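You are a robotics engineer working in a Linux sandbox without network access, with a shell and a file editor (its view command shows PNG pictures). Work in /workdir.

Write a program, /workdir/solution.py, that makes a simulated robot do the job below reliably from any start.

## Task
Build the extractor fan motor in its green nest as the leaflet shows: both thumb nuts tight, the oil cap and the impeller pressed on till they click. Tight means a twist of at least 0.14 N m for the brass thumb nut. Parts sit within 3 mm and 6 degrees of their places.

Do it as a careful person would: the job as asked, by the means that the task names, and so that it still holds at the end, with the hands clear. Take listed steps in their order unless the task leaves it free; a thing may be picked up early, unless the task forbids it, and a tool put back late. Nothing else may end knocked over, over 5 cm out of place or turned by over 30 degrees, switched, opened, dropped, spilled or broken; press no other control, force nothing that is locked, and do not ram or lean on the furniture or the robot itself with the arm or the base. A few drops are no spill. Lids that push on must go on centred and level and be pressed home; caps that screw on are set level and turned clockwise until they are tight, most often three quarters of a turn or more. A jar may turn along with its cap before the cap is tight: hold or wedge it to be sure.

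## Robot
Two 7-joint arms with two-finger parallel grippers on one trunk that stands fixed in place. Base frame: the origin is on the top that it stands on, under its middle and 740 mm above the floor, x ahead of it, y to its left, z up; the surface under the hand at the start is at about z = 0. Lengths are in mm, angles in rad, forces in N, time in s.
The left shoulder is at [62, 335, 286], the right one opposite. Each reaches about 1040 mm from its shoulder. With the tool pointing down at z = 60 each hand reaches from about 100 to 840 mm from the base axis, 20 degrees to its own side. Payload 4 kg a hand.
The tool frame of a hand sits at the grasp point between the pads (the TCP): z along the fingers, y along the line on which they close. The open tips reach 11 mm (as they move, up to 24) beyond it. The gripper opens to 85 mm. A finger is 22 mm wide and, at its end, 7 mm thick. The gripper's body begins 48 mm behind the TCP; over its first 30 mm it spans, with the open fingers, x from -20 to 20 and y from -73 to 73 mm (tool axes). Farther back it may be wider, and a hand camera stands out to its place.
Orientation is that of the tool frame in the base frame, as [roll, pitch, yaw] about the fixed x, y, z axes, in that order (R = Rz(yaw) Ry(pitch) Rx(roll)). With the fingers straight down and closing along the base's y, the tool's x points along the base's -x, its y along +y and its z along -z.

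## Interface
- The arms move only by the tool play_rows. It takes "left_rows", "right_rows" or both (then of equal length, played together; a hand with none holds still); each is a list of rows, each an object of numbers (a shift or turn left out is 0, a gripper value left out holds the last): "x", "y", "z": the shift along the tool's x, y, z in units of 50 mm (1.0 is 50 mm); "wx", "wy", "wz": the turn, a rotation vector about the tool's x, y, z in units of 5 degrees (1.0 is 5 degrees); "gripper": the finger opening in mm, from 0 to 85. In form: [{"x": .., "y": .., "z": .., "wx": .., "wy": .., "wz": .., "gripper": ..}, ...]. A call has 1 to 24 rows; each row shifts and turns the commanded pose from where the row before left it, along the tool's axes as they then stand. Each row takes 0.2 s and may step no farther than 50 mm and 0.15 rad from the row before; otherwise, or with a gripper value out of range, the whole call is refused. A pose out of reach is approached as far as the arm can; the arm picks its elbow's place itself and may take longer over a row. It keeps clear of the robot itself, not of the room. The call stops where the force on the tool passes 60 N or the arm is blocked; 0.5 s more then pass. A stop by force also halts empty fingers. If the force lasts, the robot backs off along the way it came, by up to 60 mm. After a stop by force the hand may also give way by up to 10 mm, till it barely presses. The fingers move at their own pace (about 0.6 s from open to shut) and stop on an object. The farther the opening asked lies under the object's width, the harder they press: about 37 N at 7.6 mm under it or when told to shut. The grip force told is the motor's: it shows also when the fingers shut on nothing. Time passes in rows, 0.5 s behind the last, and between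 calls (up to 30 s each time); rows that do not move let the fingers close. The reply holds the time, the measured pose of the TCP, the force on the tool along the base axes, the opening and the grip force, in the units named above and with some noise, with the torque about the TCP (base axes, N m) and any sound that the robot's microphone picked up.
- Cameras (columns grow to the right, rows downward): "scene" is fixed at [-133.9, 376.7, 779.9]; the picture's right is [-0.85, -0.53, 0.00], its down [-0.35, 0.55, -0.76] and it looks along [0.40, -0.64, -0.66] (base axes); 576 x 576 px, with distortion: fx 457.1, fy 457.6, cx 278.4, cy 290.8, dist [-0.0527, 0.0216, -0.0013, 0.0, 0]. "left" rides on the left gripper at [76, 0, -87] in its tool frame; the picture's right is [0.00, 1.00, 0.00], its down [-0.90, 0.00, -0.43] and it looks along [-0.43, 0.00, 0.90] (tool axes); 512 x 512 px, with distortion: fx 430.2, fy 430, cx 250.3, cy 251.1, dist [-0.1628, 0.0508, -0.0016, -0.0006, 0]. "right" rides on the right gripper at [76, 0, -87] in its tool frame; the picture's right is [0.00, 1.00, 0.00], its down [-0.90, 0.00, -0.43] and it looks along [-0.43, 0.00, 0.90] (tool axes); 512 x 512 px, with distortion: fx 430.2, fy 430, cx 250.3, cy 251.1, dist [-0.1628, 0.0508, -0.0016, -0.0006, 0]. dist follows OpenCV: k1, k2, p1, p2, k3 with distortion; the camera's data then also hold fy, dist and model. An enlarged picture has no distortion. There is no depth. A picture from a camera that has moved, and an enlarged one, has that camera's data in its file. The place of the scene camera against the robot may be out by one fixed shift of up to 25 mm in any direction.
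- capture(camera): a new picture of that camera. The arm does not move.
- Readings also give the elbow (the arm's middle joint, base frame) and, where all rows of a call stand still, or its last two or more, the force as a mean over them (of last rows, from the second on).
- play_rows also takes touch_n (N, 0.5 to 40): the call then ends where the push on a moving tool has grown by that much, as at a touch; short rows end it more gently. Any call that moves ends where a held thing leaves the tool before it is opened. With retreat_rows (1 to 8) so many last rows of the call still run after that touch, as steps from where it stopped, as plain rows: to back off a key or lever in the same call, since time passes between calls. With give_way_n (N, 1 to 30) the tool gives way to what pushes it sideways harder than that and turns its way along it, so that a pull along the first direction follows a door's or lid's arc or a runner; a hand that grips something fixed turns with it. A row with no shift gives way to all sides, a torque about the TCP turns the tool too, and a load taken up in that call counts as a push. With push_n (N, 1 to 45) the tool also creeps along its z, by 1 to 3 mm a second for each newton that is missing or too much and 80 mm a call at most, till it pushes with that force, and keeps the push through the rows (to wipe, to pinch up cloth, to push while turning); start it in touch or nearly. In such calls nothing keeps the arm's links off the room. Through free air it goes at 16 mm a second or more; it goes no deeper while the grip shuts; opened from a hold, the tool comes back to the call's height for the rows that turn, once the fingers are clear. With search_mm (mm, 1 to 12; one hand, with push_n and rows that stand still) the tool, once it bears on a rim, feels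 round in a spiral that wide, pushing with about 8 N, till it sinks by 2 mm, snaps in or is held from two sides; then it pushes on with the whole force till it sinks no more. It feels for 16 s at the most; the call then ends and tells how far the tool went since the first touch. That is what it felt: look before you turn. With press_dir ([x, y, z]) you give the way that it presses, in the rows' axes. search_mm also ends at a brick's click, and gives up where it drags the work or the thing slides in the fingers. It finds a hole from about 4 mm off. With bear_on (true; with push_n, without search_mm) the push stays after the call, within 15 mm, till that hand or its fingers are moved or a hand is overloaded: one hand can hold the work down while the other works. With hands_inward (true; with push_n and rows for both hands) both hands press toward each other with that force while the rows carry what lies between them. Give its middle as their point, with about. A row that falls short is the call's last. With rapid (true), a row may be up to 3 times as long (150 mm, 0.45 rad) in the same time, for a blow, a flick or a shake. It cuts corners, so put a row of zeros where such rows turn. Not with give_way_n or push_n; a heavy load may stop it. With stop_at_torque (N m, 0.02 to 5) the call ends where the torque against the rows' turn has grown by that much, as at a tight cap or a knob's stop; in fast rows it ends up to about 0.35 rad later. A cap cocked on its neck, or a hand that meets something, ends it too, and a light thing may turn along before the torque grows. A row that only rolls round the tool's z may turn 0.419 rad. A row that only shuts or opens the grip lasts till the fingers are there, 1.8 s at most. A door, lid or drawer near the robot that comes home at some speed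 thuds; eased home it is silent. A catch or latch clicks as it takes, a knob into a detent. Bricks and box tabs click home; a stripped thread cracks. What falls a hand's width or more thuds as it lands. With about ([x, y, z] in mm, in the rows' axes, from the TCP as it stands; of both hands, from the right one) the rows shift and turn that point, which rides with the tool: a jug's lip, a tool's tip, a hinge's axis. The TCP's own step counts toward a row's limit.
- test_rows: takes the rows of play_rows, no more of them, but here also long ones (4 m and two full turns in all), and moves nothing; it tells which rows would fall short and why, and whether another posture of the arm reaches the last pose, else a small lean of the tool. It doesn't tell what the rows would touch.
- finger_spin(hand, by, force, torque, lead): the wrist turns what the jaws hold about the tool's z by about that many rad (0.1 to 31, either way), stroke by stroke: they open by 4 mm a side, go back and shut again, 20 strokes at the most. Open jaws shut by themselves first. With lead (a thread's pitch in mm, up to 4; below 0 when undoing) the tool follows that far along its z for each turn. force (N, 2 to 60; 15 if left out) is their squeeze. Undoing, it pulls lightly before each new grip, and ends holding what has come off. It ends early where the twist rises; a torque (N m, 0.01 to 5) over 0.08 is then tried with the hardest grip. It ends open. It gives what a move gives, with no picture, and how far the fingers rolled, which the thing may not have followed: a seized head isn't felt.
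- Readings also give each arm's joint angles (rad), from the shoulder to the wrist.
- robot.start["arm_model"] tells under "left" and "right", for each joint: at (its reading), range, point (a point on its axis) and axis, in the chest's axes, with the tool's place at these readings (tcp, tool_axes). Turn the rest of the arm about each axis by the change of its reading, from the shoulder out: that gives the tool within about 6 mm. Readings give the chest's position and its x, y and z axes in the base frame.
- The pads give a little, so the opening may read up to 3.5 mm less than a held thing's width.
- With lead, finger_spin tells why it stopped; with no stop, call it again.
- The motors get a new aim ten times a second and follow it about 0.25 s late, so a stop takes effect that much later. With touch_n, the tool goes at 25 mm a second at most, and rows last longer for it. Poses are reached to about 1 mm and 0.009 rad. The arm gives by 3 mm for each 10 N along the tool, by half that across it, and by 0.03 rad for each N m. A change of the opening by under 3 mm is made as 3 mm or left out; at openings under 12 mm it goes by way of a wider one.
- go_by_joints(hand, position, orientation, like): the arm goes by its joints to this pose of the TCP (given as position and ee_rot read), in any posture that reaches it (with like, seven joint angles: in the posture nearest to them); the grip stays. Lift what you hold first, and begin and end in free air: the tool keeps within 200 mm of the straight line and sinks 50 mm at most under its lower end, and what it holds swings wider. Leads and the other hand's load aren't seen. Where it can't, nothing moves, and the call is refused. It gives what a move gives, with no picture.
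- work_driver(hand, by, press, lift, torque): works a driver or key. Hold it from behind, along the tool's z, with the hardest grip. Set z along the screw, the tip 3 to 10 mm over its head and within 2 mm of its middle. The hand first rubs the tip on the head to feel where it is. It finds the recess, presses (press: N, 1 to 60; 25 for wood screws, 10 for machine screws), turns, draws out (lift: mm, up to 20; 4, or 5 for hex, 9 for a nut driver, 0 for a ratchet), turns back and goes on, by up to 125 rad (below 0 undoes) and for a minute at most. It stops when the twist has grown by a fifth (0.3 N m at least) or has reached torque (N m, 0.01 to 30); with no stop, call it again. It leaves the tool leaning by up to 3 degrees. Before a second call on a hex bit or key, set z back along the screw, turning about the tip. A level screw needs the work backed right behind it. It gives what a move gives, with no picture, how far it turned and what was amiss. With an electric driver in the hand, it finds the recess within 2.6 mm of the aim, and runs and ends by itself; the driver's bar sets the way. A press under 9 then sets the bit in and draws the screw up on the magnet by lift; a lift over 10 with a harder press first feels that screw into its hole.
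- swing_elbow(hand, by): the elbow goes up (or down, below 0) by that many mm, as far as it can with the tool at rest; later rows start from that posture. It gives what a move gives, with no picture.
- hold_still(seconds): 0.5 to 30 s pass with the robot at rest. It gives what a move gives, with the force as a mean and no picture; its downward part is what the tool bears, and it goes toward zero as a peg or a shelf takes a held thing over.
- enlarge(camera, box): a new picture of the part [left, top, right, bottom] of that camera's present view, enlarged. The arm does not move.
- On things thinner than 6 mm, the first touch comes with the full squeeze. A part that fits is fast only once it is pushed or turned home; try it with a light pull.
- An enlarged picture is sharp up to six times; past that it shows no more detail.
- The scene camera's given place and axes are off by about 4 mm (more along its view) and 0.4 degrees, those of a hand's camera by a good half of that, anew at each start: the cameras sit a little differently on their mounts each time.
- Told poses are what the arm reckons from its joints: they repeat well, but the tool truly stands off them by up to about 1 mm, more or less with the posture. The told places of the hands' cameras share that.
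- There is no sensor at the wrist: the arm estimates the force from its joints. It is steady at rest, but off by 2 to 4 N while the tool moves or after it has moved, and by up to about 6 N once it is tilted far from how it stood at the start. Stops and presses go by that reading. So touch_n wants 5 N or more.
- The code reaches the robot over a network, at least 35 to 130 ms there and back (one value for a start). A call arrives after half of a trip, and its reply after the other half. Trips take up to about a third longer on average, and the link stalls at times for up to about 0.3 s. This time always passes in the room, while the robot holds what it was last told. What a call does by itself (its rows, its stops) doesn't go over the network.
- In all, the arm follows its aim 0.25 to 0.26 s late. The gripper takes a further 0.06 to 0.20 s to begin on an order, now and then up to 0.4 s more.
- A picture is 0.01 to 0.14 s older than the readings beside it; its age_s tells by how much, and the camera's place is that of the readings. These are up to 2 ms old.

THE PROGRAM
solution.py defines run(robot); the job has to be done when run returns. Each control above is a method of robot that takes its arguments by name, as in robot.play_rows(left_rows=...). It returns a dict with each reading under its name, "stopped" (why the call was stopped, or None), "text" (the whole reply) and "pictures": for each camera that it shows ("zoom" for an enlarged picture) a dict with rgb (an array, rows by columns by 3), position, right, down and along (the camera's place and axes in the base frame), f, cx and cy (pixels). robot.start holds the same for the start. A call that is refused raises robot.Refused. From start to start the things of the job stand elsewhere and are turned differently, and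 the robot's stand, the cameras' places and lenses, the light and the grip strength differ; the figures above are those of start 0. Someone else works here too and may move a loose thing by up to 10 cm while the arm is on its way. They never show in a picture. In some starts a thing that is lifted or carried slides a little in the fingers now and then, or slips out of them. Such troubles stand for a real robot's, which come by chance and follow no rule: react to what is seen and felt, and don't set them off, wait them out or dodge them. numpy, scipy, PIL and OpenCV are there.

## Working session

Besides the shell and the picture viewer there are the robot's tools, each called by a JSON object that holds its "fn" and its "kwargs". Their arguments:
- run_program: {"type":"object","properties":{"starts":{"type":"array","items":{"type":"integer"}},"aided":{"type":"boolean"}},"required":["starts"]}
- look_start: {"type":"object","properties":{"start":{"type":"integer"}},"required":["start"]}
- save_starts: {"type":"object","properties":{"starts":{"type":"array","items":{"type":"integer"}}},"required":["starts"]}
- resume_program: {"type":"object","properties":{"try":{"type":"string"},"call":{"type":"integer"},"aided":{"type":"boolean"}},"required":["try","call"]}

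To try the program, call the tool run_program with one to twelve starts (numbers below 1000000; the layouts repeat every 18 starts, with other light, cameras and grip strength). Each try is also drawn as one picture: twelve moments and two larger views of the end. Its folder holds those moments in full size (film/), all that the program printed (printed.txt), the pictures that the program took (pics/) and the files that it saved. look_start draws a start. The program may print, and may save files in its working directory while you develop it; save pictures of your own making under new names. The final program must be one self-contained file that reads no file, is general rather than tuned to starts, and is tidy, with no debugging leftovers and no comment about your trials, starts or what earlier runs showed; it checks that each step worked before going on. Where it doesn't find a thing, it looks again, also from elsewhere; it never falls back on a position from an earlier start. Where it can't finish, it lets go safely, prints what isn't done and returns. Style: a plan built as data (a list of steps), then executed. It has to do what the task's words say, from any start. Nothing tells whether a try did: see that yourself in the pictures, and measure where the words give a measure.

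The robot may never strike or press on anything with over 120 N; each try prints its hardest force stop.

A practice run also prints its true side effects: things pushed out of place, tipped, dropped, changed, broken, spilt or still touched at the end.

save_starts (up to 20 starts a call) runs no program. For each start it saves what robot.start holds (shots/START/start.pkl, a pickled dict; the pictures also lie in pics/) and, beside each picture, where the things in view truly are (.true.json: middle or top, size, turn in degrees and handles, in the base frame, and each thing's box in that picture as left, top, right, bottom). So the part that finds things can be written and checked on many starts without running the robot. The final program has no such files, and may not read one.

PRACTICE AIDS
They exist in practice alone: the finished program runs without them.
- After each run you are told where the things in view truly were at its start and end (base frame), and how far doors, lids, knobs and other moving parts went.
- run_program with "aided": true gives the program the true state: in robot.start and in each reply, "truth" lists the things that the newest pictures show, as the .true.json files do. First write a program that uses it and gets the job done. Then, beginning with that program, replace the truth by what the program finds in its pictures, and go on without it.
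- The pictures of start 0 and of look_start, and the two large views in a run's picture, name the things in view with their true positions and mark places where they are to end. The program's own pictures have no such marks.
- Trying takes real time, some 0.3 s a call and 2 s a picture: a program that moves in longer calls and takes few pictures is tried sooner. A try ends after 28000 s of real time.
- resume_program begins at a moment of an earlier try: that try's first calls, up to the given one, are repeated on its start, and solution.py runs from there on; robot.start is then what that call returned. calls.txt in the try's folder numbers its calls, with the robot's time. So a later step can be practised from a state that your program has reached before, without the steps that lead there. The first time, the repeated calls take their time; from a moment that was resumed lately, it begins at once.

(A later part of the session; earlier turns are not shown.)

```bash
cd /workdir; sed -n 330,760p src/60_building.py
```

```text
        if bench.built:
            view = arm.look_at(np.vstack([thing.cloud for thing in bench.built]))
            self.refit(bench.built, [view], (0.5, 0.5, 0.05), 0.002, 0.01, covers=covers)

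    def see_shaft(self, arm):
        """Where the shaft's top end stands: the rotor may lean in its bush."""
        rotor = self.placed['rotor']
        view = arm.look_at(rotor.pose(SHAFT_END.cloud), 20)
        seen = fit(SHAFT_END, rotor.pose, [view], (2, 2, 0.05), 0.01, 0.01, self.held_covers(), span=4)
        return (seen.pose if seen.score > 0.4 else rotor.pose)((0, 0, SHAFT_TOP))

    def insert(self, step, seat):
        """Takes the held part over its seat, lines it up by sight and lets it down by touch."""
        hold, arm = self.hold, self.hold.arm
        turned = standing(0, 0, 0, (self.seat(step).inverse() @ seat).yaw)
        self.travel(arm, hold.tool_for(seat.raised(step.entry + LOOK_GAP)))
        arm.heard = ''
        for _ in range(3):
            for gaps in ([9], [6.5, 4.5, 2.5]):
                self.see_held()
                room = hold.room(seat, self.bench.obstacles(seat.p), hold.grip.width + 3)
                if hold.lean > step.lean + 0.3 or room < -1:
                    raise Trouble(f'the {step.name} has shifted too far in the fingers')
                self.see_assembly(arm)
                seat = self.seat(step) @ turned
                if len(gaps) == 1:
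                    aside = (self.see_shaft(arm) - seat.p) * (1, 1, 0) if step.on_shaft else 0
                mouth = seat.raised(step.entry).shifted(aside)
                for gap in gaps:
                    arm.go(hold.tool_for(mouth.raised(gap)), stride=12.0)
            path = [mouth.raised(-4), seat.raised(step.entry - 9)] if step.on_shaft else []
            if self.slide_down(seat, [pose for pose in path if pose.p[2] > seat.p[2]], step.short):
                return hold.pose
            arm.go(arm.aim.raised(step.entry + LOOK_GAP - (hold.pose.p[2] - seat.p[2])), stride=10.0)
        raise Trouble(f'the {step.name} does not go into its place')

    def slide_down(self, seat, path, short):
        """Lowers the part along the path till it is at most short of the seat; on a rim it feels for the hole."""
        hold, arm = self.hold, self.hold.arm

        def gap():
            self.check_grip()
            return hold.pose.p[2] - seat.p[2]

        for _ in range(4):
            ahead = [pose for pose in path if pose.p[2] < hold.pose.p[2] - 1] + [seat.raised(-4)]
            arm.follow([hold.tool_for(pose) for pose in ahead], stride=2.5, touch_n=7)
            met = gap()
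            for options in ({}, {'search_mm': 3}):
                if gap() > max(short, met - 2):
                    arm.push(10, **options)
            if not short < gap() < met - 2:
                return gap() <= short and apart(hold.pose.p, seat.p) < 4
            arm.follow([arm.aim.raised(1.5)])
        return False

    def screw(self, step, nut):
        """Runs the nut down in light strokes, with the hand on the stud's axis, and then tightens it."""
        arm, width, seat = self.active, step.kind.grips[0].width, self.seat(step)
        arm.set_fingers(width + 7)
        self.hold, spin = None, arm.posture(arm.tool)[5]
        arm.go(arm.upright([*nut.p[:2], seat.p[2] + 10.5 + tip_reach(width)], spin), stride=12.0)
        arm.roll(spin - STROKE / 2)
        for _ in range(math.ceil(2 * math.pi * (nut.p[2] - seat.p[2]) / PITCH / STROKE)):
            arm.roll(STROKE, width - 3)
            if arm.width < width - 2:
                raise Trouble('the nut is no longer between the fingers')
            arm.roll(-STROKE, width + 6)
        for _ in range(4):
            reply = arm.call('finger_spin', by=6.0, force=15.0, torque=SNUG_TWIST, lead=PITCH)
            if 'twist' in (reply['stopped'] or ''):
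                arm.call('finger_spin', by=0.7, force=15.0, torque=FULL_TWIST)
                return
        raise Trouble('the nut does not come tight')

    def press(self, step, pose):
        """Pushes the part home till it clicks: in the grip at first, then with the finger tips on its top."""
        def clicked():
            return 'snap' in arm.heard or 'click' in arm.heard

        arm, seat = self.active, self.seat(step)
        if self.hold and not clicked():
            arm.push(16, rows=10)
        if not clicked():
            height = seat.p[2] + step.short + step.kind.shape.high[2] + tip_reach(TIP_GAP) + 4
            top = arm.upright([*pose.p[:2], height], arm.posture(arm.tool)[5])
            if self.hold:
                self.let_go()
            arm.set_fingers(TIP_GAP)
            arm.go(top)
            arm.follow([top.raised(-step.short - 6)], stride=2.5, touch_n=7)
        for force in (22, 30, 40):
            if not clicked():
                arm.push(force, rows=10)
        if not clicked():
            raise Trouble('it does not click')

    def confirm(self, step, pose):
        """Checks by sight that the part sits in its place, and takes it for built in."""
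        arm, seat = self.active, self.seat(step)
        turned = standing(0, 0, 0, step.kind.folds and (seat.inverse() @ pose).yaw)
        thing = Thing(step.kind, seat @ turned)
        self.see_assembly(arm, [thing.body])
        thing.pose = self.seat(step) @ turned
        views = [arm.look_at(thing.cloud, 20)]
        score = self.refit([thing], views, (0.6, 0.6, 1.0), 0.02, 0.02, span=3)
        offs = [self.seat(step).inverse() @ like for like in like_poses(step.kind, thing.pose)]
        off = min(offs, key=lambda off: abs(off.yaw))
        if score < 0.4 or np.linalg.norm(off.p) > 2.5 or off.tilt > 0.08 or step.kind.folds and abs(off.yaw) > 0.09:
            raise Trouble(f'the {step.name} does not sit in its place')
        thing.pose = self.seat(step) @ standing(*off.p[:2], 0, off.yaw)
        self.refit([thing], views, (0.5, 0.5, 0.02), 0.001, 0.01)
        self.bench.built.append(thing)
        self.placed[step.name] = thing

    # ---- setting things right

    def free_hand(self):
        """Takes the hand up and lays aside what it still holds."""
        arm, hold = self.active, self.hold
        arm.refresh()
        if hold and not hold.on_something:
            self.lost_at, self.hold = hold.pose.p, None
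        if not self.hold:
            arm.set_fingers(arm.width + 4)
        rise = 25 if hold and apart(arm.tool.p, self.bench.nest.middle) > 110 else 150
        arm.go(arm.tool.raised(np.clip(190 - arm.tool.p[2], 2, rise)), stride=12.0)
        if self.hold:
            with suppress(Trouble):
                self.see_held()
            way = next(ways_to_lay(Thing(hold.kind, hold.pose), [hold], self.bench, hold.kind.rests), None)
            if way is None:
                raise Trouble(f'there is no place to lay the {hold.kind.name} down')
            self.lay_down(way[1])

    def find_in_place(self, step):
        """The part's pose if it is on its way down to its seat, or there; else None."""
        arm, seat, shape = self.arms[0], self.seat(step), step.kind.shape
        self.travel(arm, arm.upright(seat.p + UP * (step.entry + shape.high[2] + 55)), OPEN)
        self.see_assembly(arm)
        seat = self.seat(step)
        view = arm.look_at(np.vstack([seat(shape.cloud), seat.raised(step.entry)(shape.cloud)]), 16)
        covers = [thing.body for thing in self.bench.fixed]
        seen = best(fit(shape, seat.raised(height), [view], (0.5, 0.5, 2), 0.02, 0.02, covers)
                    for height in np.arange(0, step.entry, 2.5))
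        return seen.pose if seen.score > 0.45 and seen.pose.p[2] > seat.p[2] - 2.5 else None

    def recover(self, step):
        """Frees the hand after a mishap and looks for the part; gives its pose if it is in its place."""
        self.free_hand()
        near, self.lost_at = self.seat(step).p if self.lost_at is None else self.lost_at, None
        if self.bench.missing(step.kind) and apart(near, self.seat(step).p) < 25:
            if pose := self.find_in_place(step):
                if pose.p[2] - self.seat(step).p[2] < step.short:
                    return pose
                self.bench.loose.append(Thing(step.kind, pose))
        if self.bench.missing(step.kind):
            self.search(step.kind, near)
        return None

    # ---- the steps

    def carry_out(self, step):
        self.bench.spent, self.drags = [], 0
        for attempt in range(ATTEMPTS):
            try:
                pose = self.recover(step) if attempt else None
                pose = pose or self.insert(step, self.fetch(step))
                if step.finish != 'set':
                    getattr(self, step.finish)(step, pose)
                self.let_go()
                self.confirm(step, pose)
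                return
            except Trouble as trouble:
                print(f'{step.name}: {trouble}')
        raise Trouble(f'the {step.name} could not be built in')

    def stand_down(self):
        """Leaves the hands empty and clear of the work."""
        for _ in range(3):
            with suppress(Trouble):
                if self.hold:
                    self.free_hand()
                if self.active:
                    self.park(self.active)
                return


def run(robot):
    builder = Builder(robot)
    try:
        builder.prepare()
        for step in PLAN:
            builder.carry_out(step)
    except Exception as trouble:
        print(f'Stopped: {trouble}.')
    builder.stand_down()
    undone = [step.name for step in PLAN if step.name not in builder.placed]
    print(f'Not built in: {", ".join(undone)}.' if undone else 'The motor is built.')
```

```bash
cd /workdir; cat src/50_grasping.py; sed -n 88,150p src/20_parts.py
```

```text
# ---------------------------------------------------------------- choosing how to take hold

LEANS = np.radians([0, 10, -10, 18, -18, 26, -26, 35, -35, 45, -45, 55, -55])
LEAST_ROOM, TIP_GAP = 0.8, 8.0


def clearance(tool, blocks, points):
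    """The least gap between blocks that ride with the tool and some points; below 0 if one is inside."""
    local = tool.inverse()(points).astype(np.float32)
    local = local[(np.abs(local[:, :2]) < 125).all(1)]
    gap = 25.0
    for low, high in np.array(blocks, np.float32).reshape(-1, 3, 2).transpose(0, 2, 1):
        gap = np.maximum(low - local, local - high).max(1).min(initial=gap)
    return float(gap)


def lowest(tool, blocks):
    """The height of the blocks' lowest corner."""
    return tool.p[2] + (np.reshape(blocks, (-1, 3, 2)) * tool.R[2][:, None]).min(2).sum(1).min()


@dataclass
class Hold:
    """A way for an arm to hold a thing: held is the thing's pose in the tool's axes."""
    arm: Arm
    kind: Kind
    grip: Grip
    held: Pose
    opening: float = OPEN
    tilt_at_pick: float = 0.0

    @property
    def lean(self):
        return math.acos(np.clip(-self.held.R[2, 2], -1, 1))

    @property
    def likeness(self):
        """The same for holds that differ only in how a round thing is turned."""
        turned = self.held.R if self.kind.folds else self.held.R[:, 2]
        return self.arm, self.grip, round(self.held.p[0]), *turned.round(2).ravel()

    @property
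    def pose(self):
        return self.arm.tool @ self.held

    @property
    def on_something(self):
        return self.arm.width > self.grip.shut + 1.0

    @property
    def as_planned(self):
        return self.on_something and -3.8 < self.arm.width - self.grip.width < 1.8

    def slid_poses(self):
        """Poses that the thing may have taken by sliding down or swinging between the pads."""
        pivot = Pose(self.pose(self.grip.point), self.arm.tool.R)
        return [(pivot @ Pose(R=about_y(angle)) @ pivot.inverse() @ self.pose).raised(-drop)
                for angle in (0, -0.15, 0.15, -0.35, 0.35) for drop in (0, 4, 8, 12)]

    @property
    def squashed(self):
        """The thing's shape and its distortion: a soft thing is only as wide as the gap between the pads."""
        share = min(1.0, (self.arm.width + 0.1) / self.grip.width) if self.grip.soft else 1.0
        return self.kind.shape, Pose(R=self.held.R.T @ np.diag([1, share, 1]) @ self.held.R)

    def tool_for(self, pose):
        return pose @ self.held.inverse()

    def room(self, pose, points, opening):
        """How much room the hand has with the thing at that pose; below 0 where it can't be there."""
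        tool, fingers = self.tool_for(pose), finger_blocks(self.grip.width, min(opening, OPEN))
        if not (self.arm.reaches(tool) and self.arm.reaches(tool.raised(80))):
            return -math.inf
        if lowest(tool, fingers) < 0.5 or lowest(tool, BODY) < 10:
            return -math.inf
        return min(clearance(tool, fingers, points), clearance(tool, BODY, points) - 4)

    def strain(self, pose):
        """A measure of how awkward the arm stands with the thing at that pose."""
        _, distance, _, lean_x, lean_y, spin = self.arm.posture(self.tool_for(pose))
        return (5 * math.hypot(lean_x, lean_y) + 0.25 * spin ** 2
                + max(0, 275 - distance) / 15 + max(0, distance - 520) / 60)


def tool_poses(thing, grip):
    """The poses of the tool from which its pads close on the grip."""
    axis, point = thing.pose.R[:, 2], thing.pose(grip.point)
    level = abs(axis[2]) > 0.9
    if grip.across is not None:
        closings = [side * thing.pose.R @ grip.across for side in (-1, 1)]
    elif level:
        closings = [thing.pose.R @ about_z(k * math.pi / 12)[:, 0] for k in range(24)]
    else:
        closings = [turn(axis * roll) @ unit(np.cross(axis, UP)) * side for side in (-1, 1) for roll in (0, -0.3, 0.3)]
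    pads = finger_blocks(grip.width, grip.width)
    for closing in (c for c in closings if abs(c[2]) < 0.6):
        down = -np.sign(axis[2]) * axis if level else unit(closing * closing[2] - UP)
        for lean in LEANS:
            along = turn(closing * lean) @ down
            axes = np.column_stack([np.cross(closing, along), closing, along])
            at_corner = np.clip(-15 * lean, -6.5, 6.5)
            for aside in (at_corner,) if level else (0, -4, 4, -7.5, 7.5):
                tool = Pose(point - axes @ [aside, 0, tip_reach(grip.width) - grip.bite], axes)
                yield tool.raised(np.clip(1.5 - lowest(tool, pads), 0, 3))


def ways_to_pick(thing, arms, bench, most_lean=math.pi):
    """(cost, hold) for each way to take the thing from where it lies, the best first."""
    points, ways = bench.obstacles(thing.middle, without=thing), []
    for rank, grip in enumerate(thing.kind.grips):
        for tool in tool_poses(thing, grip):
            if -tool.R[:, 2] @ thing.pose.R[:, 2] < math.cos(most_lean) - 1e-3:
                continue
            reaching = [arm for arm in arms if arm.reaches(tool)]
            own = finger_blocks(grip.width + 2, min(grip.width + 12, OPEN)) + BODY
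            if not reaching or clearance(tool, own, thing.cloud) < 0.1:
                continue
            for arm in reaching:
                hold = Hold(arm, thing.kind, grip, tool.inverse() @ thing.pose, min(grip.width + 12, OPEN))
                room = hold.room(thing.pose, points, hold.opening)
                if room < 4:
                    hold.opening = min(grip.width + 6, OPEN)
                    room = hold.room(thing.pose, points, hold.opening) - 0.01
                    room = min(room, 4)
                if room > LEAST_ROOM:
                    off_middle, preference = abs(hold.held(grip.point)[0]), rank + arms.index(arm)
                    ways.append((hold.strain(thing.pose) + 10 / room + off_middle / 5 + 3 * preference, hold))
    return sorted(ways, key=lambda way: way[0])


def ways_down(hold, poses, points):
    """(cost, pose) for those of the poses in which the hand can leave the held thing, the best first."""
    rooms = ((hold.room(pose, points, hold.grip.width + 4), pose) for pose in poses)
    ways = [(hold.strain(pose) + 8 / room, pose) for room, pose in rooms if room > LEAST_ROOM]
    return sorted(ways, key=lambda way: way[0])


def like_poses(kind, pose):
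    turns = kind.folds or 24
    return [pose @ standing(0, 0, 0, k * 2 * math.pi / turns) for k in range(turns)]


def way_to_seat(thing, seat, most_lean, arms, bench):
    """The best (hold, pose at the seat) that takes the thing there in one go; None if there is none."""
    points, found, tried = bench.obstacles(seat.p, without=thing), [], set()
    for cost, hold in ways_to_pick(thing, arms, bench, most_lean):
        if hold.likeness not in tried and cost < min((way[0] for way in found), default=math.inf):
            tried.add(hold.likeness)
            found += [(cost + more, hold, pose) for more, pose in ways_down(hold, like_poses(thing.kind, seat), points)]
    return min(found, key=lambda way: way[0])[1:] if found else None


def rest_poses(hold, fall, spot):
    """Poses, turned every way, in which to let the thing go over a spot so that it rests at that tilt."""
    kind, (_, closing, along) = hold.kind, hold.held.R
    aside = (0, -np.sign(along[1]), 0) if kind.folds else unit(along * (-1, -1, 0))
    up = unit(math.cos(fall) * UP + math.sin(fall) * np.array(aside))
    if abs(up @ closing) > 0.3 or up @ along > -0.5:
        return
    pads = finger_blocks(hold.grip.width, hold.grip.width + 4)
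    for k in range(16):
        axes = about_z(k * math.pi / 8) @ swing(up, UP)
        pose = Pose([*(spot - axes @ kind.shape.middle)[:2], -(kind.shape.cloud @ axes[2]).min()], axes)
        yield pose.raised(np.clip(1.5 - lowest(hold.tool_for(pose), pads), 0, 10))


def ways_to_lay(thing, holds, bench, rests):
    """(hold, pose) for ways to lay the thing on a free spot in one of those rests: a few for each unlike hold."""
    spots, shape = bench.free_spots(thing.middle, thing), thing.kind.shape
    holds = {hold.likeness: hold for hold in holds[::-1]}.values()
    for fall, hold in itertools.product(rests, list(holds)[::-1]):
        roomy = [spot for spot in spots if 285 < apart(spot, hold.arm.shoulder) < 690]
        ways = []
        for rank, spot in enumerate(roomy[:48:6]):
            poses = [pose for pose in rest_poses(hold, fall, spot) if hold.arm.reaches(hold.tool_for(pose))]
            if poses and len(ways) < 16:
                points = bench.obstacles(spot, without=thing)
                poses = [pose for pose in poses if clearance(pose, [shape.block], points) > 12]
                ways += [(cost + 0.3 * rank, pose) for cost, pose in ways_down(hold, poses, points)]
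        for _, pose in sorted(ways, key=lambda way: way[0])[:12]:
            yield hold, pose


def way_round(thing, direct, moves, arms, bench):
    """(hold, pose) for the first of so many moves over the table, after which the thing has a direct way."""
    holds, before = [hold for _, hold in ways_to_pick(thing, arms, bench)], thing.pose
    rests = thing.kind.rests[:1] if moves == 1 else [fall for fall in thing.kind.rests if fall <= before.tilt + 0.5]
    for fall in rests:
        for hold, pose in list(itertools.islice(ways_to_lay(thing, holds, bench, [fall]), 36 // moves)):
            try:
                thing.pose = pose
                if direct(thing) if moves == 1 else way_round(thing, direct, moves - 1, arms, bench):
                    return hold, pose
            finally:
                thing.pose = before
    return None


def way_to_drag(thing, arms, bench, tried):
    """(arm, tool, shift) for finger tips that press on the thing's top and draw it out into the open; or None.

    The more drags were tried before, the less open a direction is taken.
    """
    cloud, points = thing.cloud, bench.obstacles(thing.middle, without=thing)
    beside, blocks = KDTree(points[points[:, 2] > cloud[:, 2].min() + 2]), finger_blocks(TIP_GAP, TIP_GAP) + BODY
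    top = cloud[cloud[:, 2] > cloud[:, 2].max() - 0.6].mean(0)

    def freedom(shift):
        gaps = (beside.query(cloud + share * shift)[0].min() for share in np.linspace(0.1, 1, 10))
        return sum(math.log(0.5 + min(25, gap)) for gap in gaps)

    shifts = sorted((35 * about_z(k * math.pi / 6)[:, 0] for k in range(12)), key=freedom, reverse=True)
    spins = (0, 0.5, -0.5, 1, -1, 1.5, -1.5, 2.2, -2.2)
    for shift, aside, arm, spin in itertools.product(np.roll(shifts[:7], -tried, axis=0), (0, -7, 7), arms, spins):
        tool = arm.upright(top + UP * tip_reach(TIP_GAP), spin) @ Pose((aside, TIP_GAP / 2 + 3, 0))
        way = [tool.shifted(share * shift) for share in np.linspace(0, 1, 5)]
        if all(arm.reaches(pose) and clearance(pose, blocks, points) > LEAST_ROOM for pose in way):
            return arm, tool, shift
    return None

@dataclass
class Tint:
    """Ranges of a colour against the table's: hue in degrees (0 is red, 90 yellow), the others as logarithms."""
    hue: tuple
    strength: tuple
    brightness: tuple

    def matches(self, red, green, blue):
        colour = math.degrees(math.atan2(green - blue, red - green)), math.hypot(green - blue, red - green), green
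        ranges = self.hue, self.strength, self.brightness
        return all(low <= value <= high for value, (low, high) in zip(colour, ranges))


@dataclass(eq=False)
class Kind:
    """folds counts the like positions round the axis (0: round); rests are the tilts at which it can lie by itself;
    brass marks points whose colour tells the front from the back."""
    name: str
    shape: Shape
    folds: int
    tint: Tint
    grips: tuple = ()
    rests: tuple = (0,)
    count: int = 1
    brass: list = None

    @property
    def size(self):
        return np.linalg.norm(self.shape.high - self.shape.low)

    def resting(self, fall):
        axes = turn([fall, 0, 0])
        middle = axes @ self.shape.middle
        return Pose((-middle[0], -middle[1], -(self.shape.edges[:, :3] @ axes[2]).min()) if fall else (0, 0, 0), axes)


GREY = Tint((-180, 180), (0, 0.13), (-0.8, 0.6))
SIDE, OVER = math.pi / 2, math.pi
X, Y, Z = (1, 0, 0), (0, 1, 0), (0, 0, 1)

NEST = Kind('nest', nest_shape(), 1, Tint((135, 180), (0.12, 0.7), (-1, 0)))
BLOCK = Kind('rotor block', Shape([box(-25, 25, -25, 25, 0, 20)], pitch=1.5), 4,
             Tint((35, 62), (0.2, 0.6), (-0.7, 0.1)))
BRACKET = Kind('studded bracket', bracket_shape(), 2, GREY,
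               grips=(Grip((0, 0, 6), 17.9, 4, Y), Grip((STUD_X, 0, 19), 13.9, 6), Grip((-STUD_X, 0, 19), 13.9, 6),
                      Grip((0, 0, 5), 79.8, 3.5, X)),
               rests=(0, 1.68))
CORE = Kind('stator core', core_shape(), 1, GREY,
            grips=(Grip((0, 0, 9), 40, 6, Y), Grip((0, 10, 9), 78, 6, X), Grip((0, 5, 8), 16, 8, Z)))
COIL = Kind('field coil', coil_shape(), 1, Tint((-160, -85), (0.16, 1.1), (-1.3, 0.2)),
            grips=(Grip((0, 0, 29), 40.1, 4.8, X), Grip((0, 0, 17), 52.5, 5, X), Grip((0, 0, 20), 23.6, 8, Y),
                   Grip((0, 0, 17), 30, 6, Z)),
            rests=(0, SIDE), brass=[(x, y, 18) for x in (-18.5, 18.5) for y in (19, 21, 23)])
ROTOR = Kind('rotor', rotor_shape(), 0, GREY, grips=(Grip((0, 0, 62), 6, 10), Grip((0, 0, 28), 28, 6)), rests=(SIDE,))
BRIDGE = Kind('bridge bracket', bridge_shape(), 2, GREY,
              grips=(Grip((0, 0, 21.5), 23.6, 5.5), Grip((0, 0, 11), 79.7, 5, X), Grip((0, 0, 20.5), 13, 4, Z)),
              rests=(0, SIDE, OVER))
IMPELLER = Kind('impeller', impeller_shape(), 5, GREY, grips=(Grip((0, 0, 18), 18, 4.5),), rests=(0, OVER))
BUSH = Kind('bronze bush',
            ring_shape((3.25, 0), (5.1, 0), (6.1, 1), (6.1, 9.1), (9, 9.1), (9, 16.65), (8.73, 17), (4.46, 17),
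                       (3.25, 15.8)),
            0, Tint((35, 64), (0.25, 1), (-0.9, 0.5)),
```

```bash
cd /workdir; cat src/35_finding.py; cat dev/ev2.sh; dev/ev2.sh 037_start114 | tail -70
```

```text
# ---------------------------------------------------------------- finding things on the table

@dataclass(eq=False)
class Thing:
    """A doubtful thing needs a closer look before it is taken."""
    kind: Kind
    pose: Pose
    doubtful: bool = False

    @property
    def body(self):
        return self.kind.shape, self.pose

    @property
    def middle(self):
        return self.pose(self.kind.shape.middle)

    @property
    def cloud(self):
        return self.pose(self.kind.shape.cloud)

    def overlaps(self, other):
        """Whether the two would have to run through each other."""
        if np.linalg.norm(self.middle - other.middle) > 140:
            return False
        mine, theirs = self.cloud, other.cloud
        if other.kind is NEST:
            return other.kind.shape.holds(other.pose.inverse()(mine[mine[:, 2] > 10])).sum() > 0.05 * len(mine)
        outline = cv2.convexHull(theirs[:, :2].astype(np.float32))
        return cv2.pointPolygonTest(outline, tuple(self.middle[:2]), True) > (-8 if other.kind is self.kind else 0)

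    def sunk_in(self, other):
        """The share of it that would lie inside the other."""
        return other.kind.shape.holds(other.pose.inverse()(self.cloud)).mean()

    def resembles(self, pose):
        """Whether a pose is much the same as its own."""
        turned = self.pose.R.T @ pose.R
        angle = np.linalg.norm(turn_of(turned)) if self.kind.folds else math.acos(np.clip(turned[2, 2], -1, 1))
        return angle < 0.38 and np.linalg.norm(pose(self.kind.shape.middle) - self.middle) < 6

    def nudged(self):
        """Its pose shifted or turned a little, every way."""
        pivot, axes = Pose(self.middle, self.pose.R), [*np.eye(3), *-np.eye(3)]
        nudges = [Pose(2.5 * axis) for axis in axes] + [Pose(R=turn(0.16 * axis)) for axis in axes]
        return [pivot @ nudge @ pivot.inverse() @ self.pose for nudge in nudges]

    def views_of(self, views, share=0.6):
        """The views, three at most, that show the most of it."""
        shown = [(view.shows(self.cloud[::5]).mean(), view) for view in views]
        return [view for part, view in sorted(shown, key=lambda pair: -pair[0])[:3] if part >= share]

    def has_its_colour(self, views):
        """Judged by the views together or, as metal may glare, by the darkest; None if they can't tell."""
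        colours = [colour for view in views if (colour := view.colour(*self.body)) is not None]
        if not colours:
            return None
        return any(self.kind.tint.matches(*colour) for colour in (np.median(colours, axis=0), min(colours, key=sum)))

    def right_way_round(self, views):
        """Its pose, or the pose half a turn on, whichever has the brass where the views show it."""
        def brassiness(pose):
            total = 0.0
            for view in views:
                pixels = view.project(pose(self.kind.brass)).astype(np.float32)[None]
                near = disc(math.ceil(1.2 / view.pixel_size(pose.p)))
                yellow = cv2.dilate(view.light[..., 0] - view.light[..., 2], near)
                total += cv2.remap(yellow, pixels, None, cv2.INTER_LINEAR, borderMode=cv2.BORDER_REPLICATE).sum()
            return total

        if self.kind.brass is None or self.pose.tilt > 0.3:
            return self.pose
        return max(self.pose, self.pose @ standing(0, 0, 0, math.pi), key=brassiness)


@lru_cache(maxsize=None)
def template(kind, fall):
    """Some of the level edges that show from above when the thing rests in that way: points and headings."""
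    rest, shape, found = kind.resting(fall), kind.shape, []
    for k in range(3):
        samples = shape.showing(rest.inverse()(about_z(0.4 + k * 2.1) @ [150, 0, 420]))
        found.append(np.hstack([rest(samples[:, :3]), samples[:, 3:] @ rest.R.T]))
    found = np.vstack(found)
    found = found[np.abs(found[:, 5]) < 0.6]
    found = found[np.random.default_rng(0).permutation(len(found))[:90]]
    return found[:, :3], np.arctan2(found[:, 4], found[:, 3])


class Plan:
    """A view's edges as if its camera looked straight down, less those of known bodies. Rows run along x."""

    def __init__(self, view, grain, blur, known=()):
        outline = np.array([view.ground(pixel * view.size)[:2] for pixel in np.ndindex(2, 2)])
        self.eye, self.grain, self.low, self.high = view.camera.p, grain, outline.min(0), outline.max(0)
        x, y = np.meshgrid(*(np.arange(a, b, grain) for a, b in zip(self.low, self.high)), indexing='ij')
        pixels = view.project(np.dstack([x, y, 0 * x])).astype(np.float32)
        light, wanted = (cv2.remap(image, pixels, None, cv2.INTER_LINEAR, borderMode=cv2.BORDER_REPLICATE)
                         for image in (view.light, view.unexplained(known)))
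        wanted *= ((pixels > 2) & (pixels < view.size - 3)).all(-1)
        field = np.dstack([edge_field(light), np.ones(x.shape, np.float32)]) * wanted[..., None]
        self.field = cv2.GaussianBlur(field, (0, 0), blur / grain)

    def at_height(self, z, origin, cell, cells):
        """The edges on a grid, if they all lay at that height; the third channel tells where the view counts."""
        scale = self.eye[2] / (self.eye[2] - z)
        shift = (self.eye[:2] + (origin - self.eye[:2]) * scale - self.low) / self.grain
        step = scale * cell / self.grain
        return cv2.warpAffine(self.field, np.array([[step, 0, shift[1]], [0, step, shift[0]]]), cells[::-1],
                              flags=cv2.INTER_LINEAR | cv2.WARP_INVERSE_MAP)


class Chart:
    """The plans of many views laid over each other, for finding things that rest on the table in known ways."""
    CELL, LEVEL, RIM = 1.5, 4.0, 64

    def __init__(self, views):
        self.views, self.plans, self.layers = views, [Plan(view, 0.75, 0.9) for view in views], {}
        corners = np.array([corner for plan in self.plans for corner in (plan.low, plan.high)])
        self.origin = corners.min(0) - self.RIM * self.CELL
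        self.cells = (np.ptp(corners, axis=0) / self.CELL).astype(int) + 2 * self.RIM

    def layer(self, level):
        if level not in self.layers:
            total = sum(plan.at_height(level * self.LEVEL, self.origin, self.CELL, self.cells) for plan in self.plans)
            self.layers[level] = [total[..., k] / np.maximum(total[..., 2], 1) for k in (0, 1)]
        return self.layers[level]

    def proposals(self, kind, fall, number=50):
        """The poses at which the thing's level edges lie best on the chart's."""
        points, headings = template(kind, fall)
        folds = kind.folds if fall in (0, OVER) else 1
        turns = math.ceil(2 * math.pi * np.linalg.norm(points[:, :2], axis=1).mean() / 3.5 / folds) if folds else 1
        yaws = np.arange(turns) * 2 * math.pi / max(folds, 1) / turns
        h, w = self.cells - 2 * self.RIM
        top, top_yaw = np.zeros((h, w), np.float32), np.zeros((h, w), np.float32)
        for yaw in yaws:
            total = np.zeros((h, w), np.float32)
            cells = np.round((points @ about_z(yaw).T) / [self.CELL, self.CELL, self.LEVEL]).astype(int)
            for (i, j, level), heading in zip(cells + [self.RIM, self.RIM, 0], 2 * (headings + yaw)):
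                for field, share in zip(self.layer(level), (math.cos(heading), -math.sin(heading))):
                    cv2.scaleAdd(field[i:i + h, j:j + w], share, total, total)
            top_yaw[total > top] = yaw
            top = np.maximum(top, total)
        peaks = np.argwhere((top == cv2.dilate(top, np.ones((9, 9), np.uint8))) & (top > 0.03 * len(points)))
        peaks = peaks[np.argsort(-top[tuple(peaks.T)])[:number]]
        return [standing(*(self.origin + (peak + self.RIM) * self.CELL), 0, top_yaw[tuple(peak)]) @ kind.resting(fall)
                for peak in peaks]


ASPECTS = all_round(180)


@lru_cache(maxsize=None)
def aspect(kind, index):
    """Some of the edge samples that show from one of the ASPECTS, about the middle, and how many there are in all."""
    samples = kind.shape.showing(kind.shape.middle + 450 * ASPECTS[index])
    chosen = samples[np.random.default_rng(0).permutation(len(samples))[:48]]
    return chosen[:, :3] - kind.shape.middle, chosen[:, 3:], len(samples)


def attitudes(kind):
    """Axes for all the ways in which a thing can be turned, some 15 degrees apart."""
    if not kind.folds:
        return [swing(UP, axis) for axis in ASPECTS]
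    ups = [up for up in ASPECTS if math.atan2(up[1], up[0]) % (2 * math.pi) <= 2 * math.pi / kind.folds]
    return [about_z(k * math.pi / 12) @ swing(up, UP) for up in ups for k in range(24)]


def sweep(kind, views, known, centre, reach, highest):
    """Likely poses, in any attitude, of a thing within reach of a place and with its foot no higher than highest."""
    cell = max(0.8, kind.size / 48)
    n, rim = 2 * round(reach / cell) + 1, math.ceil(0.7 * kind.size / cell)
    origin = centre[:2] - (n // 2 + rim) * cell
    heights = np.arange(0, highest + kind.size / 2 + 5 * cell, 4 * cell)
    stacks = []
    for view in views:
        plan = Plan(view, 0.3, 0.8 * cell, known)
        stack = np.array([plan.at_height(z, origin, cell, (n + 2 * rim,) * 2)[..., :2] for z in heights])
        stack /= np.linalg.norm(stack, axis=-1, keepdims=True) + 0.3 / cell
        stacks.append(np.moveaxis(stack, -1, 0).copy())
    found = []
    for axes in attitudes(kind):
        foot = -((kind.shape.cloud - kind.shape.middle) @ axes[2]).min()
        first = round(foot / (4 * cell))
        levels = np.s_[first:first + 1 + math.ceil(highest / (4 * cell))]
        total = np.zeros((len(heights[levels]), n, n), np.float32)
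        for view, stack in zip(views, stacks):
            eye = view.camera.p - [*centre[:2], foot + highest / 2]
            points, directions, count = aspect(kind, int(np.argmax(ASPECTS @ (eye @ axes))))
            points, directions = points @ axes.T, directions @ axes.T
            cast = (points[:, :2] * eye[2] - eye[:2] * points[:, 2:]) / (eye[2] - points[:, 2:])
            headings = math.sqrt(count) * doubled(unit(directions[:, :2] * eye[2] - eye[:2] * directions[:, 2:]))
            for (i, j), heading in zip(np.round(cast / cell).astype(int) + rim, (headings * (1, -1)).tolist()):
                for field, share in zip(stack, heading):
                    total += share * field[levels, i:i + n, j:j + n]
        k, i, j = np.unravel_index(total.argmax(), total.shape)
        middle = np.array([*(origin + np.add((i, j), rim) * cell), foot + k * 4 * cell])
        found.append(Fit(Pose(middle - axes @ kind.shape.middle, axes), total.max()))
    return [seen.pose for seen in sorted(found, key=lambda seen: -seen.score)]


class Bench:
    """What is known of the table: the nest, the loose things, the parts built in and the open ground."""
    CELL, ORIGIN, CELLS = 4.0, np.array([-200.0, -1000.0]), (280, 440)
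    SURE, RANGE = 0.4, 380.0

    def __init__(self, posts):
        self.nest, self.loose, self.built, self.posts = None, [], [], posts
        self.used, self.spent = np.zeros((0, 2)), []
        self.open, self.first_open = np.zeros(self.CELLS, bool), None
        x, y = np.indices(self.CELLS) * self.CELL + self.ORIGIN[:, None, None]
        self.ground = np.dstack([x, y, 0 * x])
        self.heaps = np.zeros((0, 3))

    @property
    def fixed(self):
        return [self.nest] * bool(self.nest) + self.built

    @property
    def things(self):
        return self.fixed + self.loose

    def tallest_near(self, point):
        """The height of the tallest loose thing that may stand there by now."""
        return max([20] + [thing.cloud[:, 2].max() for thing in self.loose if apart(point, thing.middle) < 150])

    def on_table(self, point):
        """Whether a place lies before the robot, off its feet."""
        return point[0] > -20 and all(apart(point, (x, y)) > radius for x, y, radius in self.posts)

    def missing(self, kind):
        return kind.count - sum(thing.kind is kind for thing in self.things)

    def check(self, thing, views):
        """How well the views show the thing near its pose, and the better pose."""
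        views = thing.views_of(views)
        if not views or not thing.has_its_colour(views):
            return Fit(thing.pose, 0.0)
        covers = [other.body for other in self.things if other is not thing and apart(other.middle, thing.middle) < 100]
        upright = thing.pose.tilt < 0.03
        return fit(thing.kind.shape, thing.right_way_round(views), views,
                   (3, 3, 0.5 if upright else 2), 0.002 if upright else 0.1, 0.1, covers)

    def update(self, views):
        """Forgets the things that the views no longer show, and looks in them for those not known."""
        self.loose = [thing for thing in self.loose
                      if not thing.views_of(views, 1.0) or self.check(thing, views).score > 0.8 * self.SURE]
        chart = Chart(views)
        for kind in KINDS:
            self.find(chart, kind, [0], self.SURE + 0.12)
        for kind in KINDS:
            self.find(chart, kind, sorted({0, *kind.rests}), self.SURE)
        self.map_ground(views)

    def find(self, chart, kind, falls, least):
        """Takes in the best matches for the things of this kind that are still missing."""
        def room_for(thing):
            return self.on_table(thing.middle) and not any(thing.overlaps(other) for other in self.things)

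        def merit(seen):
            far = self.nest is not None and np.linalg.norm(seen.pose.p - self.nest.middle) > self.RANGE
            afloat = abs(seen.pose(kind.shape.cloud)[:, 2].min()) > 4.5
            return seen.score - 0.08 * (seen.pose.tilt > 0.1) - 0.1 * (int(far) + int(afloat))

        found = []
        for fall in falls if self.missing(kind) else ():
            hopefuls = (Thing(kind, pose) for pose in chart.proposals(kind, fall))
            fits = (self.check(thing, chart.views) for thing in hopefuls if room_for(thing))
            found += itertools.islice((seen for seen in fits if seen.score > 0), 3 + 2 * kind.count)
        for seen in sorted(found, key=merit, reverse=True):
            thing = Thing(kind, seen.pose, self.first_open is not None or seen.pose.tilt > 0.1 or merit(seen) < 0.45)
            if merit(seen) > least and self.missing(kind) and room_for(thing):
                if kind is NEST:
                    self.nest = thing
                else:
                    self.loose.append(thing)
                self.used = np.vstack([self.used, thing.middle[:2]])

    def identify(self, kind, views, centre, reach):
        """Takes in the thing of that kind that the views show near a place, in any attitude; tells if there is one."""
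        near = [thing for thing in self.things if apart(thing.middle, centre) < reach + 130]
        known = [thing.body for thing in near]
        beneath = [thing.cloud[:, 2].max() for thing in self.fixed
                   if np.linalg.norm((thing.cloud - centre)[:, :2], axis=1).min() < reach]

        def settled(poses, rough):
            fits = [fit(kind.shape, pose, views, 4.0, 0.2, 0.2, known, rough=rough) for pose in poses]
            return [seen for seen in fits if possible(Thing(kind, seen.pose))]

        def possible(thing):
            sunk = sum(thing.sunk_in(other) for other in near)
            return self.on_table(thing.middle) and thing.cloud[:, 2].min() > -4 and sunk < 0.08

        hopefuls = []
        for pose in sweep(kind, views, known, centre, reach, max(beneath, default=0)):
            if len(hopefuls) < 30 and not any(thing.resembles(pose) for thing in hopefuls):
                hopefuls.append(Thing(kind, pose))
        found = settled([thing.pose for thing in hopefuls], True)
        if not found:
            return False
        for _ in range(2):
            seen = max(found, key=lambda seen: seen.evidence)
            if seen.score > 0.25:
                found += settled(Thing(kind, seen.pose).nudged(), False)
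        seen = max(found, key=lambda seen: seen.evidence)
        thing = Thing(kind, seen.pose)
        if seen.score < self.SURE + 0.15 * (thing.has_its_colour(views) is False):
            return False
        self.loose.append(thing)
        self.open_under(thing)
        return True

    def map_ground(self, views):
        """Ground is open where some view shows it plain, or a known thing on it."""
        covered, plain = np.zeros(self.CELLS, bool), np.zeros(self.CELLS, bool)
        for view in views:
            busy = view.sharp.copy()
            for thing in self.things:
                if view.shows(thing.middle, -150):
                    busy[cv2.dilate(view.silhouette(*thing.body), disc(13)) > 0] = 0
            busy = cv2.morphologyEx(busy, cv2.MORPH_CLOSE, disc(24))
            shown = view.shows(self.ground)
            i, j = view.project(self.ground[shown]).astype(int).T
            covered |= shown
            plain[shown] |= busy[j, i] == 0
        self.open[covered] = plain[covered]
        if self.first_open is None:
            self.first_open = self.open.copy()
        self.pile_heaps()

    def cells_of(self, points):
        """The (column, row) in the map of the ground under each point."""
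        return np.round((points[:, :2] - self.ORIGIN) / self.CELL).astype(np.int32)[:, ::-1]

    def open_under(self, thing):
        under = cv2.fillConvexPoly(np.zeros(self.CELLS, np.uint8), cv2.convexHull(self.cells_of(thing.cloud)), 1)
        rim = 12 + 0.3 * thing.cloud[:, 2].max()
        self.open |= cv2.dilate(under, disc(round(rim / self.CELL))) > 0
        self.pile_heaps()

    def pile_heaps(self):
        """Takes the ground that is not open for steep heaps."""
        unknown = cv2.morphologyEx((~self.open).astype(np.uint8), cv2.MORPH_OPEN, np.ones((3, 3), np.uint8))
        _, patches, sizes, _ = cv2.connectedComponentsWithStats(1 - unknown)
        unknown[sizes[patches, cv2.CC_STAT_AREA] < 1500] = 1
        depth = cv2.distanceTransform(unknown, cv2.DIST_L2, 5) * self.CELL
        tops = (self.ground + np.clip(1.6 * depth, 22, 290)[..., None] * UP)[::2, ::2]
        self.heaps = tops[(depth[::2, ::2] > 0) & (depth[::2, ::2] < 220)]

    def oddities(self, near, new):
        """The places round the nest where something small and unknown stands, or has newly come; the nearest first."""
        odd = ~self.open & (self.first_open if new else True)
        _, _, sizes, middles = cv2.connectedComponentsWithStats(odd.astype(np.uint8))
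        sides = sizes[:, [cv2.CC_STAT_WIDTH, cv2.CC_STAT_HEIGHT]] * self.CELL
        small = middles[(sides.min(1) > self.CELL) & (sides.max(1) < 130)]
        places = [np.append(middle[::-1] * self.CELL + self.ORIGIN, 0) for middle in small]
        places = [place for place in places if self.on_table(place) and apart(place, self.nest.middle) < self.RANGE]
        return sorted(places, key=lambda place: np.linalg.norm(place - near))

    def obstacles(self, near, reach=330.0, without=None):
        """Points on whatever stands within reach of a place."""
        ring = np.array([(math.cos(a), math.sin(a), z) for a in np.arange(0, 6.28, 0.15) for z in range(10, 400, 15)])
        points = np.vstack([self.heaps] + [ring * (radius, radius, 1) + (x, y, 0) for x, y, radius in self.posts]
                           + [thing.cloud for thing in self.things if thing is not without])
        return points[np.linalg.norm(points[:, :2] - near[:2], axis=1) < reach]

    def free_spots(self, near, without):
        """Places with bare table around them, in the area where the parts lie; the roomy and near ones first.

        Spots that are spent have been tried for the part in hand.
        """
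        taken = np.zeros(self.CELLS, np.uint8)
        cells = self.cells_of(self.obstacles(near, 1e4, without))[:, ::-1]
        taken[tuple(np.clip(cells, 0, np.subtract(self.CELLS, 1)).T)] = 1
        room = cv2.distanceTransform(1 - taken, cv2.DIST_L2, 5) * self.CELL
        area = cv2.convexHull(self.cells_of(self.used))
        room *= cv2.fillConvexPoly(np.zeros(self.CELLS, np.uint8), area, 1) * self.open
        merit = (np.minimum(room, 75) - 0.06 * np.linalg.norm(self.ground - near, axis=2))[::5, ::5]
        cells = np.argwhere(room[::5, ::5] > 25)
        spots = [self.ground[5 * i, 5 * j] for i, j in cells[np.argsort(-merit[tuple(cells.T)])]]
        return [spot for spot in spots if all(apart(spot, other) > 30 for other in self.spent)]
#!/bin/bash
# ev2.sh RUN_startN [from] : a short story of one try
grep -vE '^  fit|False.*true \[\] |^!!.*forced drop|   truth|^search|gap|hover|grip force|checkpoint|hand at|^confirm|^inspect|^recover|changed by as much|^   spin|^screw|^press|^   press|heard: s' /workdir/runs/$1/log.txt | sed -E 's/\.0//g; s/ +/ /g; s/\), \(\[.*\)\] true/) true/; s/^ confirm ([a-z ]*) ([0-9.]+) .*/ OK \1 \2/' | cut -c1-${3:-130} | awk '!s[$0]++' | tail -n +${2:-1}
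 id08 True [([440, -121, 5], 180, 0.73)] true [([439, -121, 4], 0, -33)] 6s
pick felt ring at [ 440. -121. 5.] tilt 180 right lean 145 w 17.6 open 29.6 [1236s]
lay_down [1250s]
 id09 True [([480, -141, 10], 90, 0.51)] true [([479, -141, 9], 90, 61)] 6s
pick felt ring at [ 480. -141. 10.] tilt 90 right lean 55 w 17.6 open 29.6 [1281s]
lay_down [1294s]
 id10 True [([360, -141, 5], 180, 0.74)] true [([359, -141, 4], 0, -61)] 6s
pick felt ring at [ 360. -141. 5.] tilt 180 right lean 145 w 17.6 open 29.6 [1335s]
lay_down [1345s]
 id11 True [([320, -139, 10], 91, 0.48)] true [([319, -140, 9], 90, 68)] 6s
pick felt ring at [ 320. -139. 10.] tilt 91 right lean 56 w 17.6 open 29.6 [1379s]
lay_down [1387s]
!! felt ring: the felt ring will not lie so that it can be taken
 id12 True [([321, -99, 5], 179, 0.71)] true [([320, -99, 4], 180, 27)] 3s
pick felt ring at [321. -99. 5.] tilt 179 right lean 125 w 17.6 open 29.6 [1412s]
lay_down [1424s]
 id13 True [([360, -100, 9], 90, 0.49)] true [([359, -101, 9], 90, -104)] 5s
pick felt ring at [ 360. -100. 9.] tilt 90 right lean 55 w 17.6 open 29.6 [1451s]
lay_down [1461s]
 id14 True [([361, -180, 5], 179, 0.74)] true [([360, -180, 4], 0, 77)] 8s
pick felt ring at [ 361. -180. 5.] tilt 179 right lean 145 w 17.6 open 29.6 [1509s]
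lay_down [1526s]
 id15 True [([521, -340, 10], 90, 0.51)] true [([521, -340, 9], 90, 150)] 8s
pick felt ring at [ 521. -340. 10.] tilt 90 right lean 55 w 17.6 open 29.6 [1562s]
lay_down [1574s]
Traceback (most recent call last):
 File "solution.py", line 2171, in carry_out
 try: _carry(self, step)
 ~~~~~~^^^^^^^^^^^^
 File "solution.py", line 2009, in carry_out
 pose = pose or self.insert(step, self.fetch(step))
 ~~~~~~~~~~^^^^^^
 File "solution.py", line 1810, in fetch
 self.lay_down(way[1])
 ~~~~~~~~~~~~~^^^^^^^^
 File "solution.py", line 2096, in g
 return f(self, *a, **k)
 File "solution.py", line 1764, in lay_down
 self.travel(arm, hold.tool_for(pose.raised(30)))
 ~~~~~~~~~~~^^^^^^^^^^^^^^^^^^^^^^^^^^^^^^^^^^^^^
 File "solution.py", line 1601, in travel
 arm.raise_elbow()
 ~~~~~~~~~~~~~~~^^
 File "solution.py", line 1265, in raise_elbow
 self.call('swing_elbow', by=200)
 ~~~~~~~~~^^^^^^^^^^^^^^^^^^^^^^^^^
 File "solution.py", line 1150, in call
 reply = self.read(self.send(control, hand=self.side, **arguments))
 ~~~~~~~~~^^^^^^^^^^^^^^^^^^^^^^^^^^^^^^^^^^^^^^
 File "solution.py", line 2182, in send
 if time.time() - _truth.get('t0', time.time()) > 620 or time.time() - _t0 > 2500: raise RuntimeError('out of time')
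 ^^^^^^^^^^^^^^^^^^^^^^^^^^^^^^^^^
RuntimeError: out of time

!! Stopped: out of time.
 File "solution.py", line 2203, in run
 try: _run(_Counted(robot))
 ~~~~^^^^^^^^^^^^^^^^^
 File "solution.py", line 2038, in run
 builder.stand_down()
 ~~~~~~~~~~~~~~~~~~^^
 File "solution.py", line 2024, in stand_down
 self.free_hand()
 ~~~~~~~~~~~~~~^^
 File "solution.py", line 1962, in free_hand
 arm.refresh()
 ~~~~~~~~~~~^^
 File "solution.py", line 1158, in refresh
 self.read(self.send('hold_still', seconds=0.5))
 ~~~~~~~~~^^^^^^^^^^^^^^^^^^^^^^^^^^^
```

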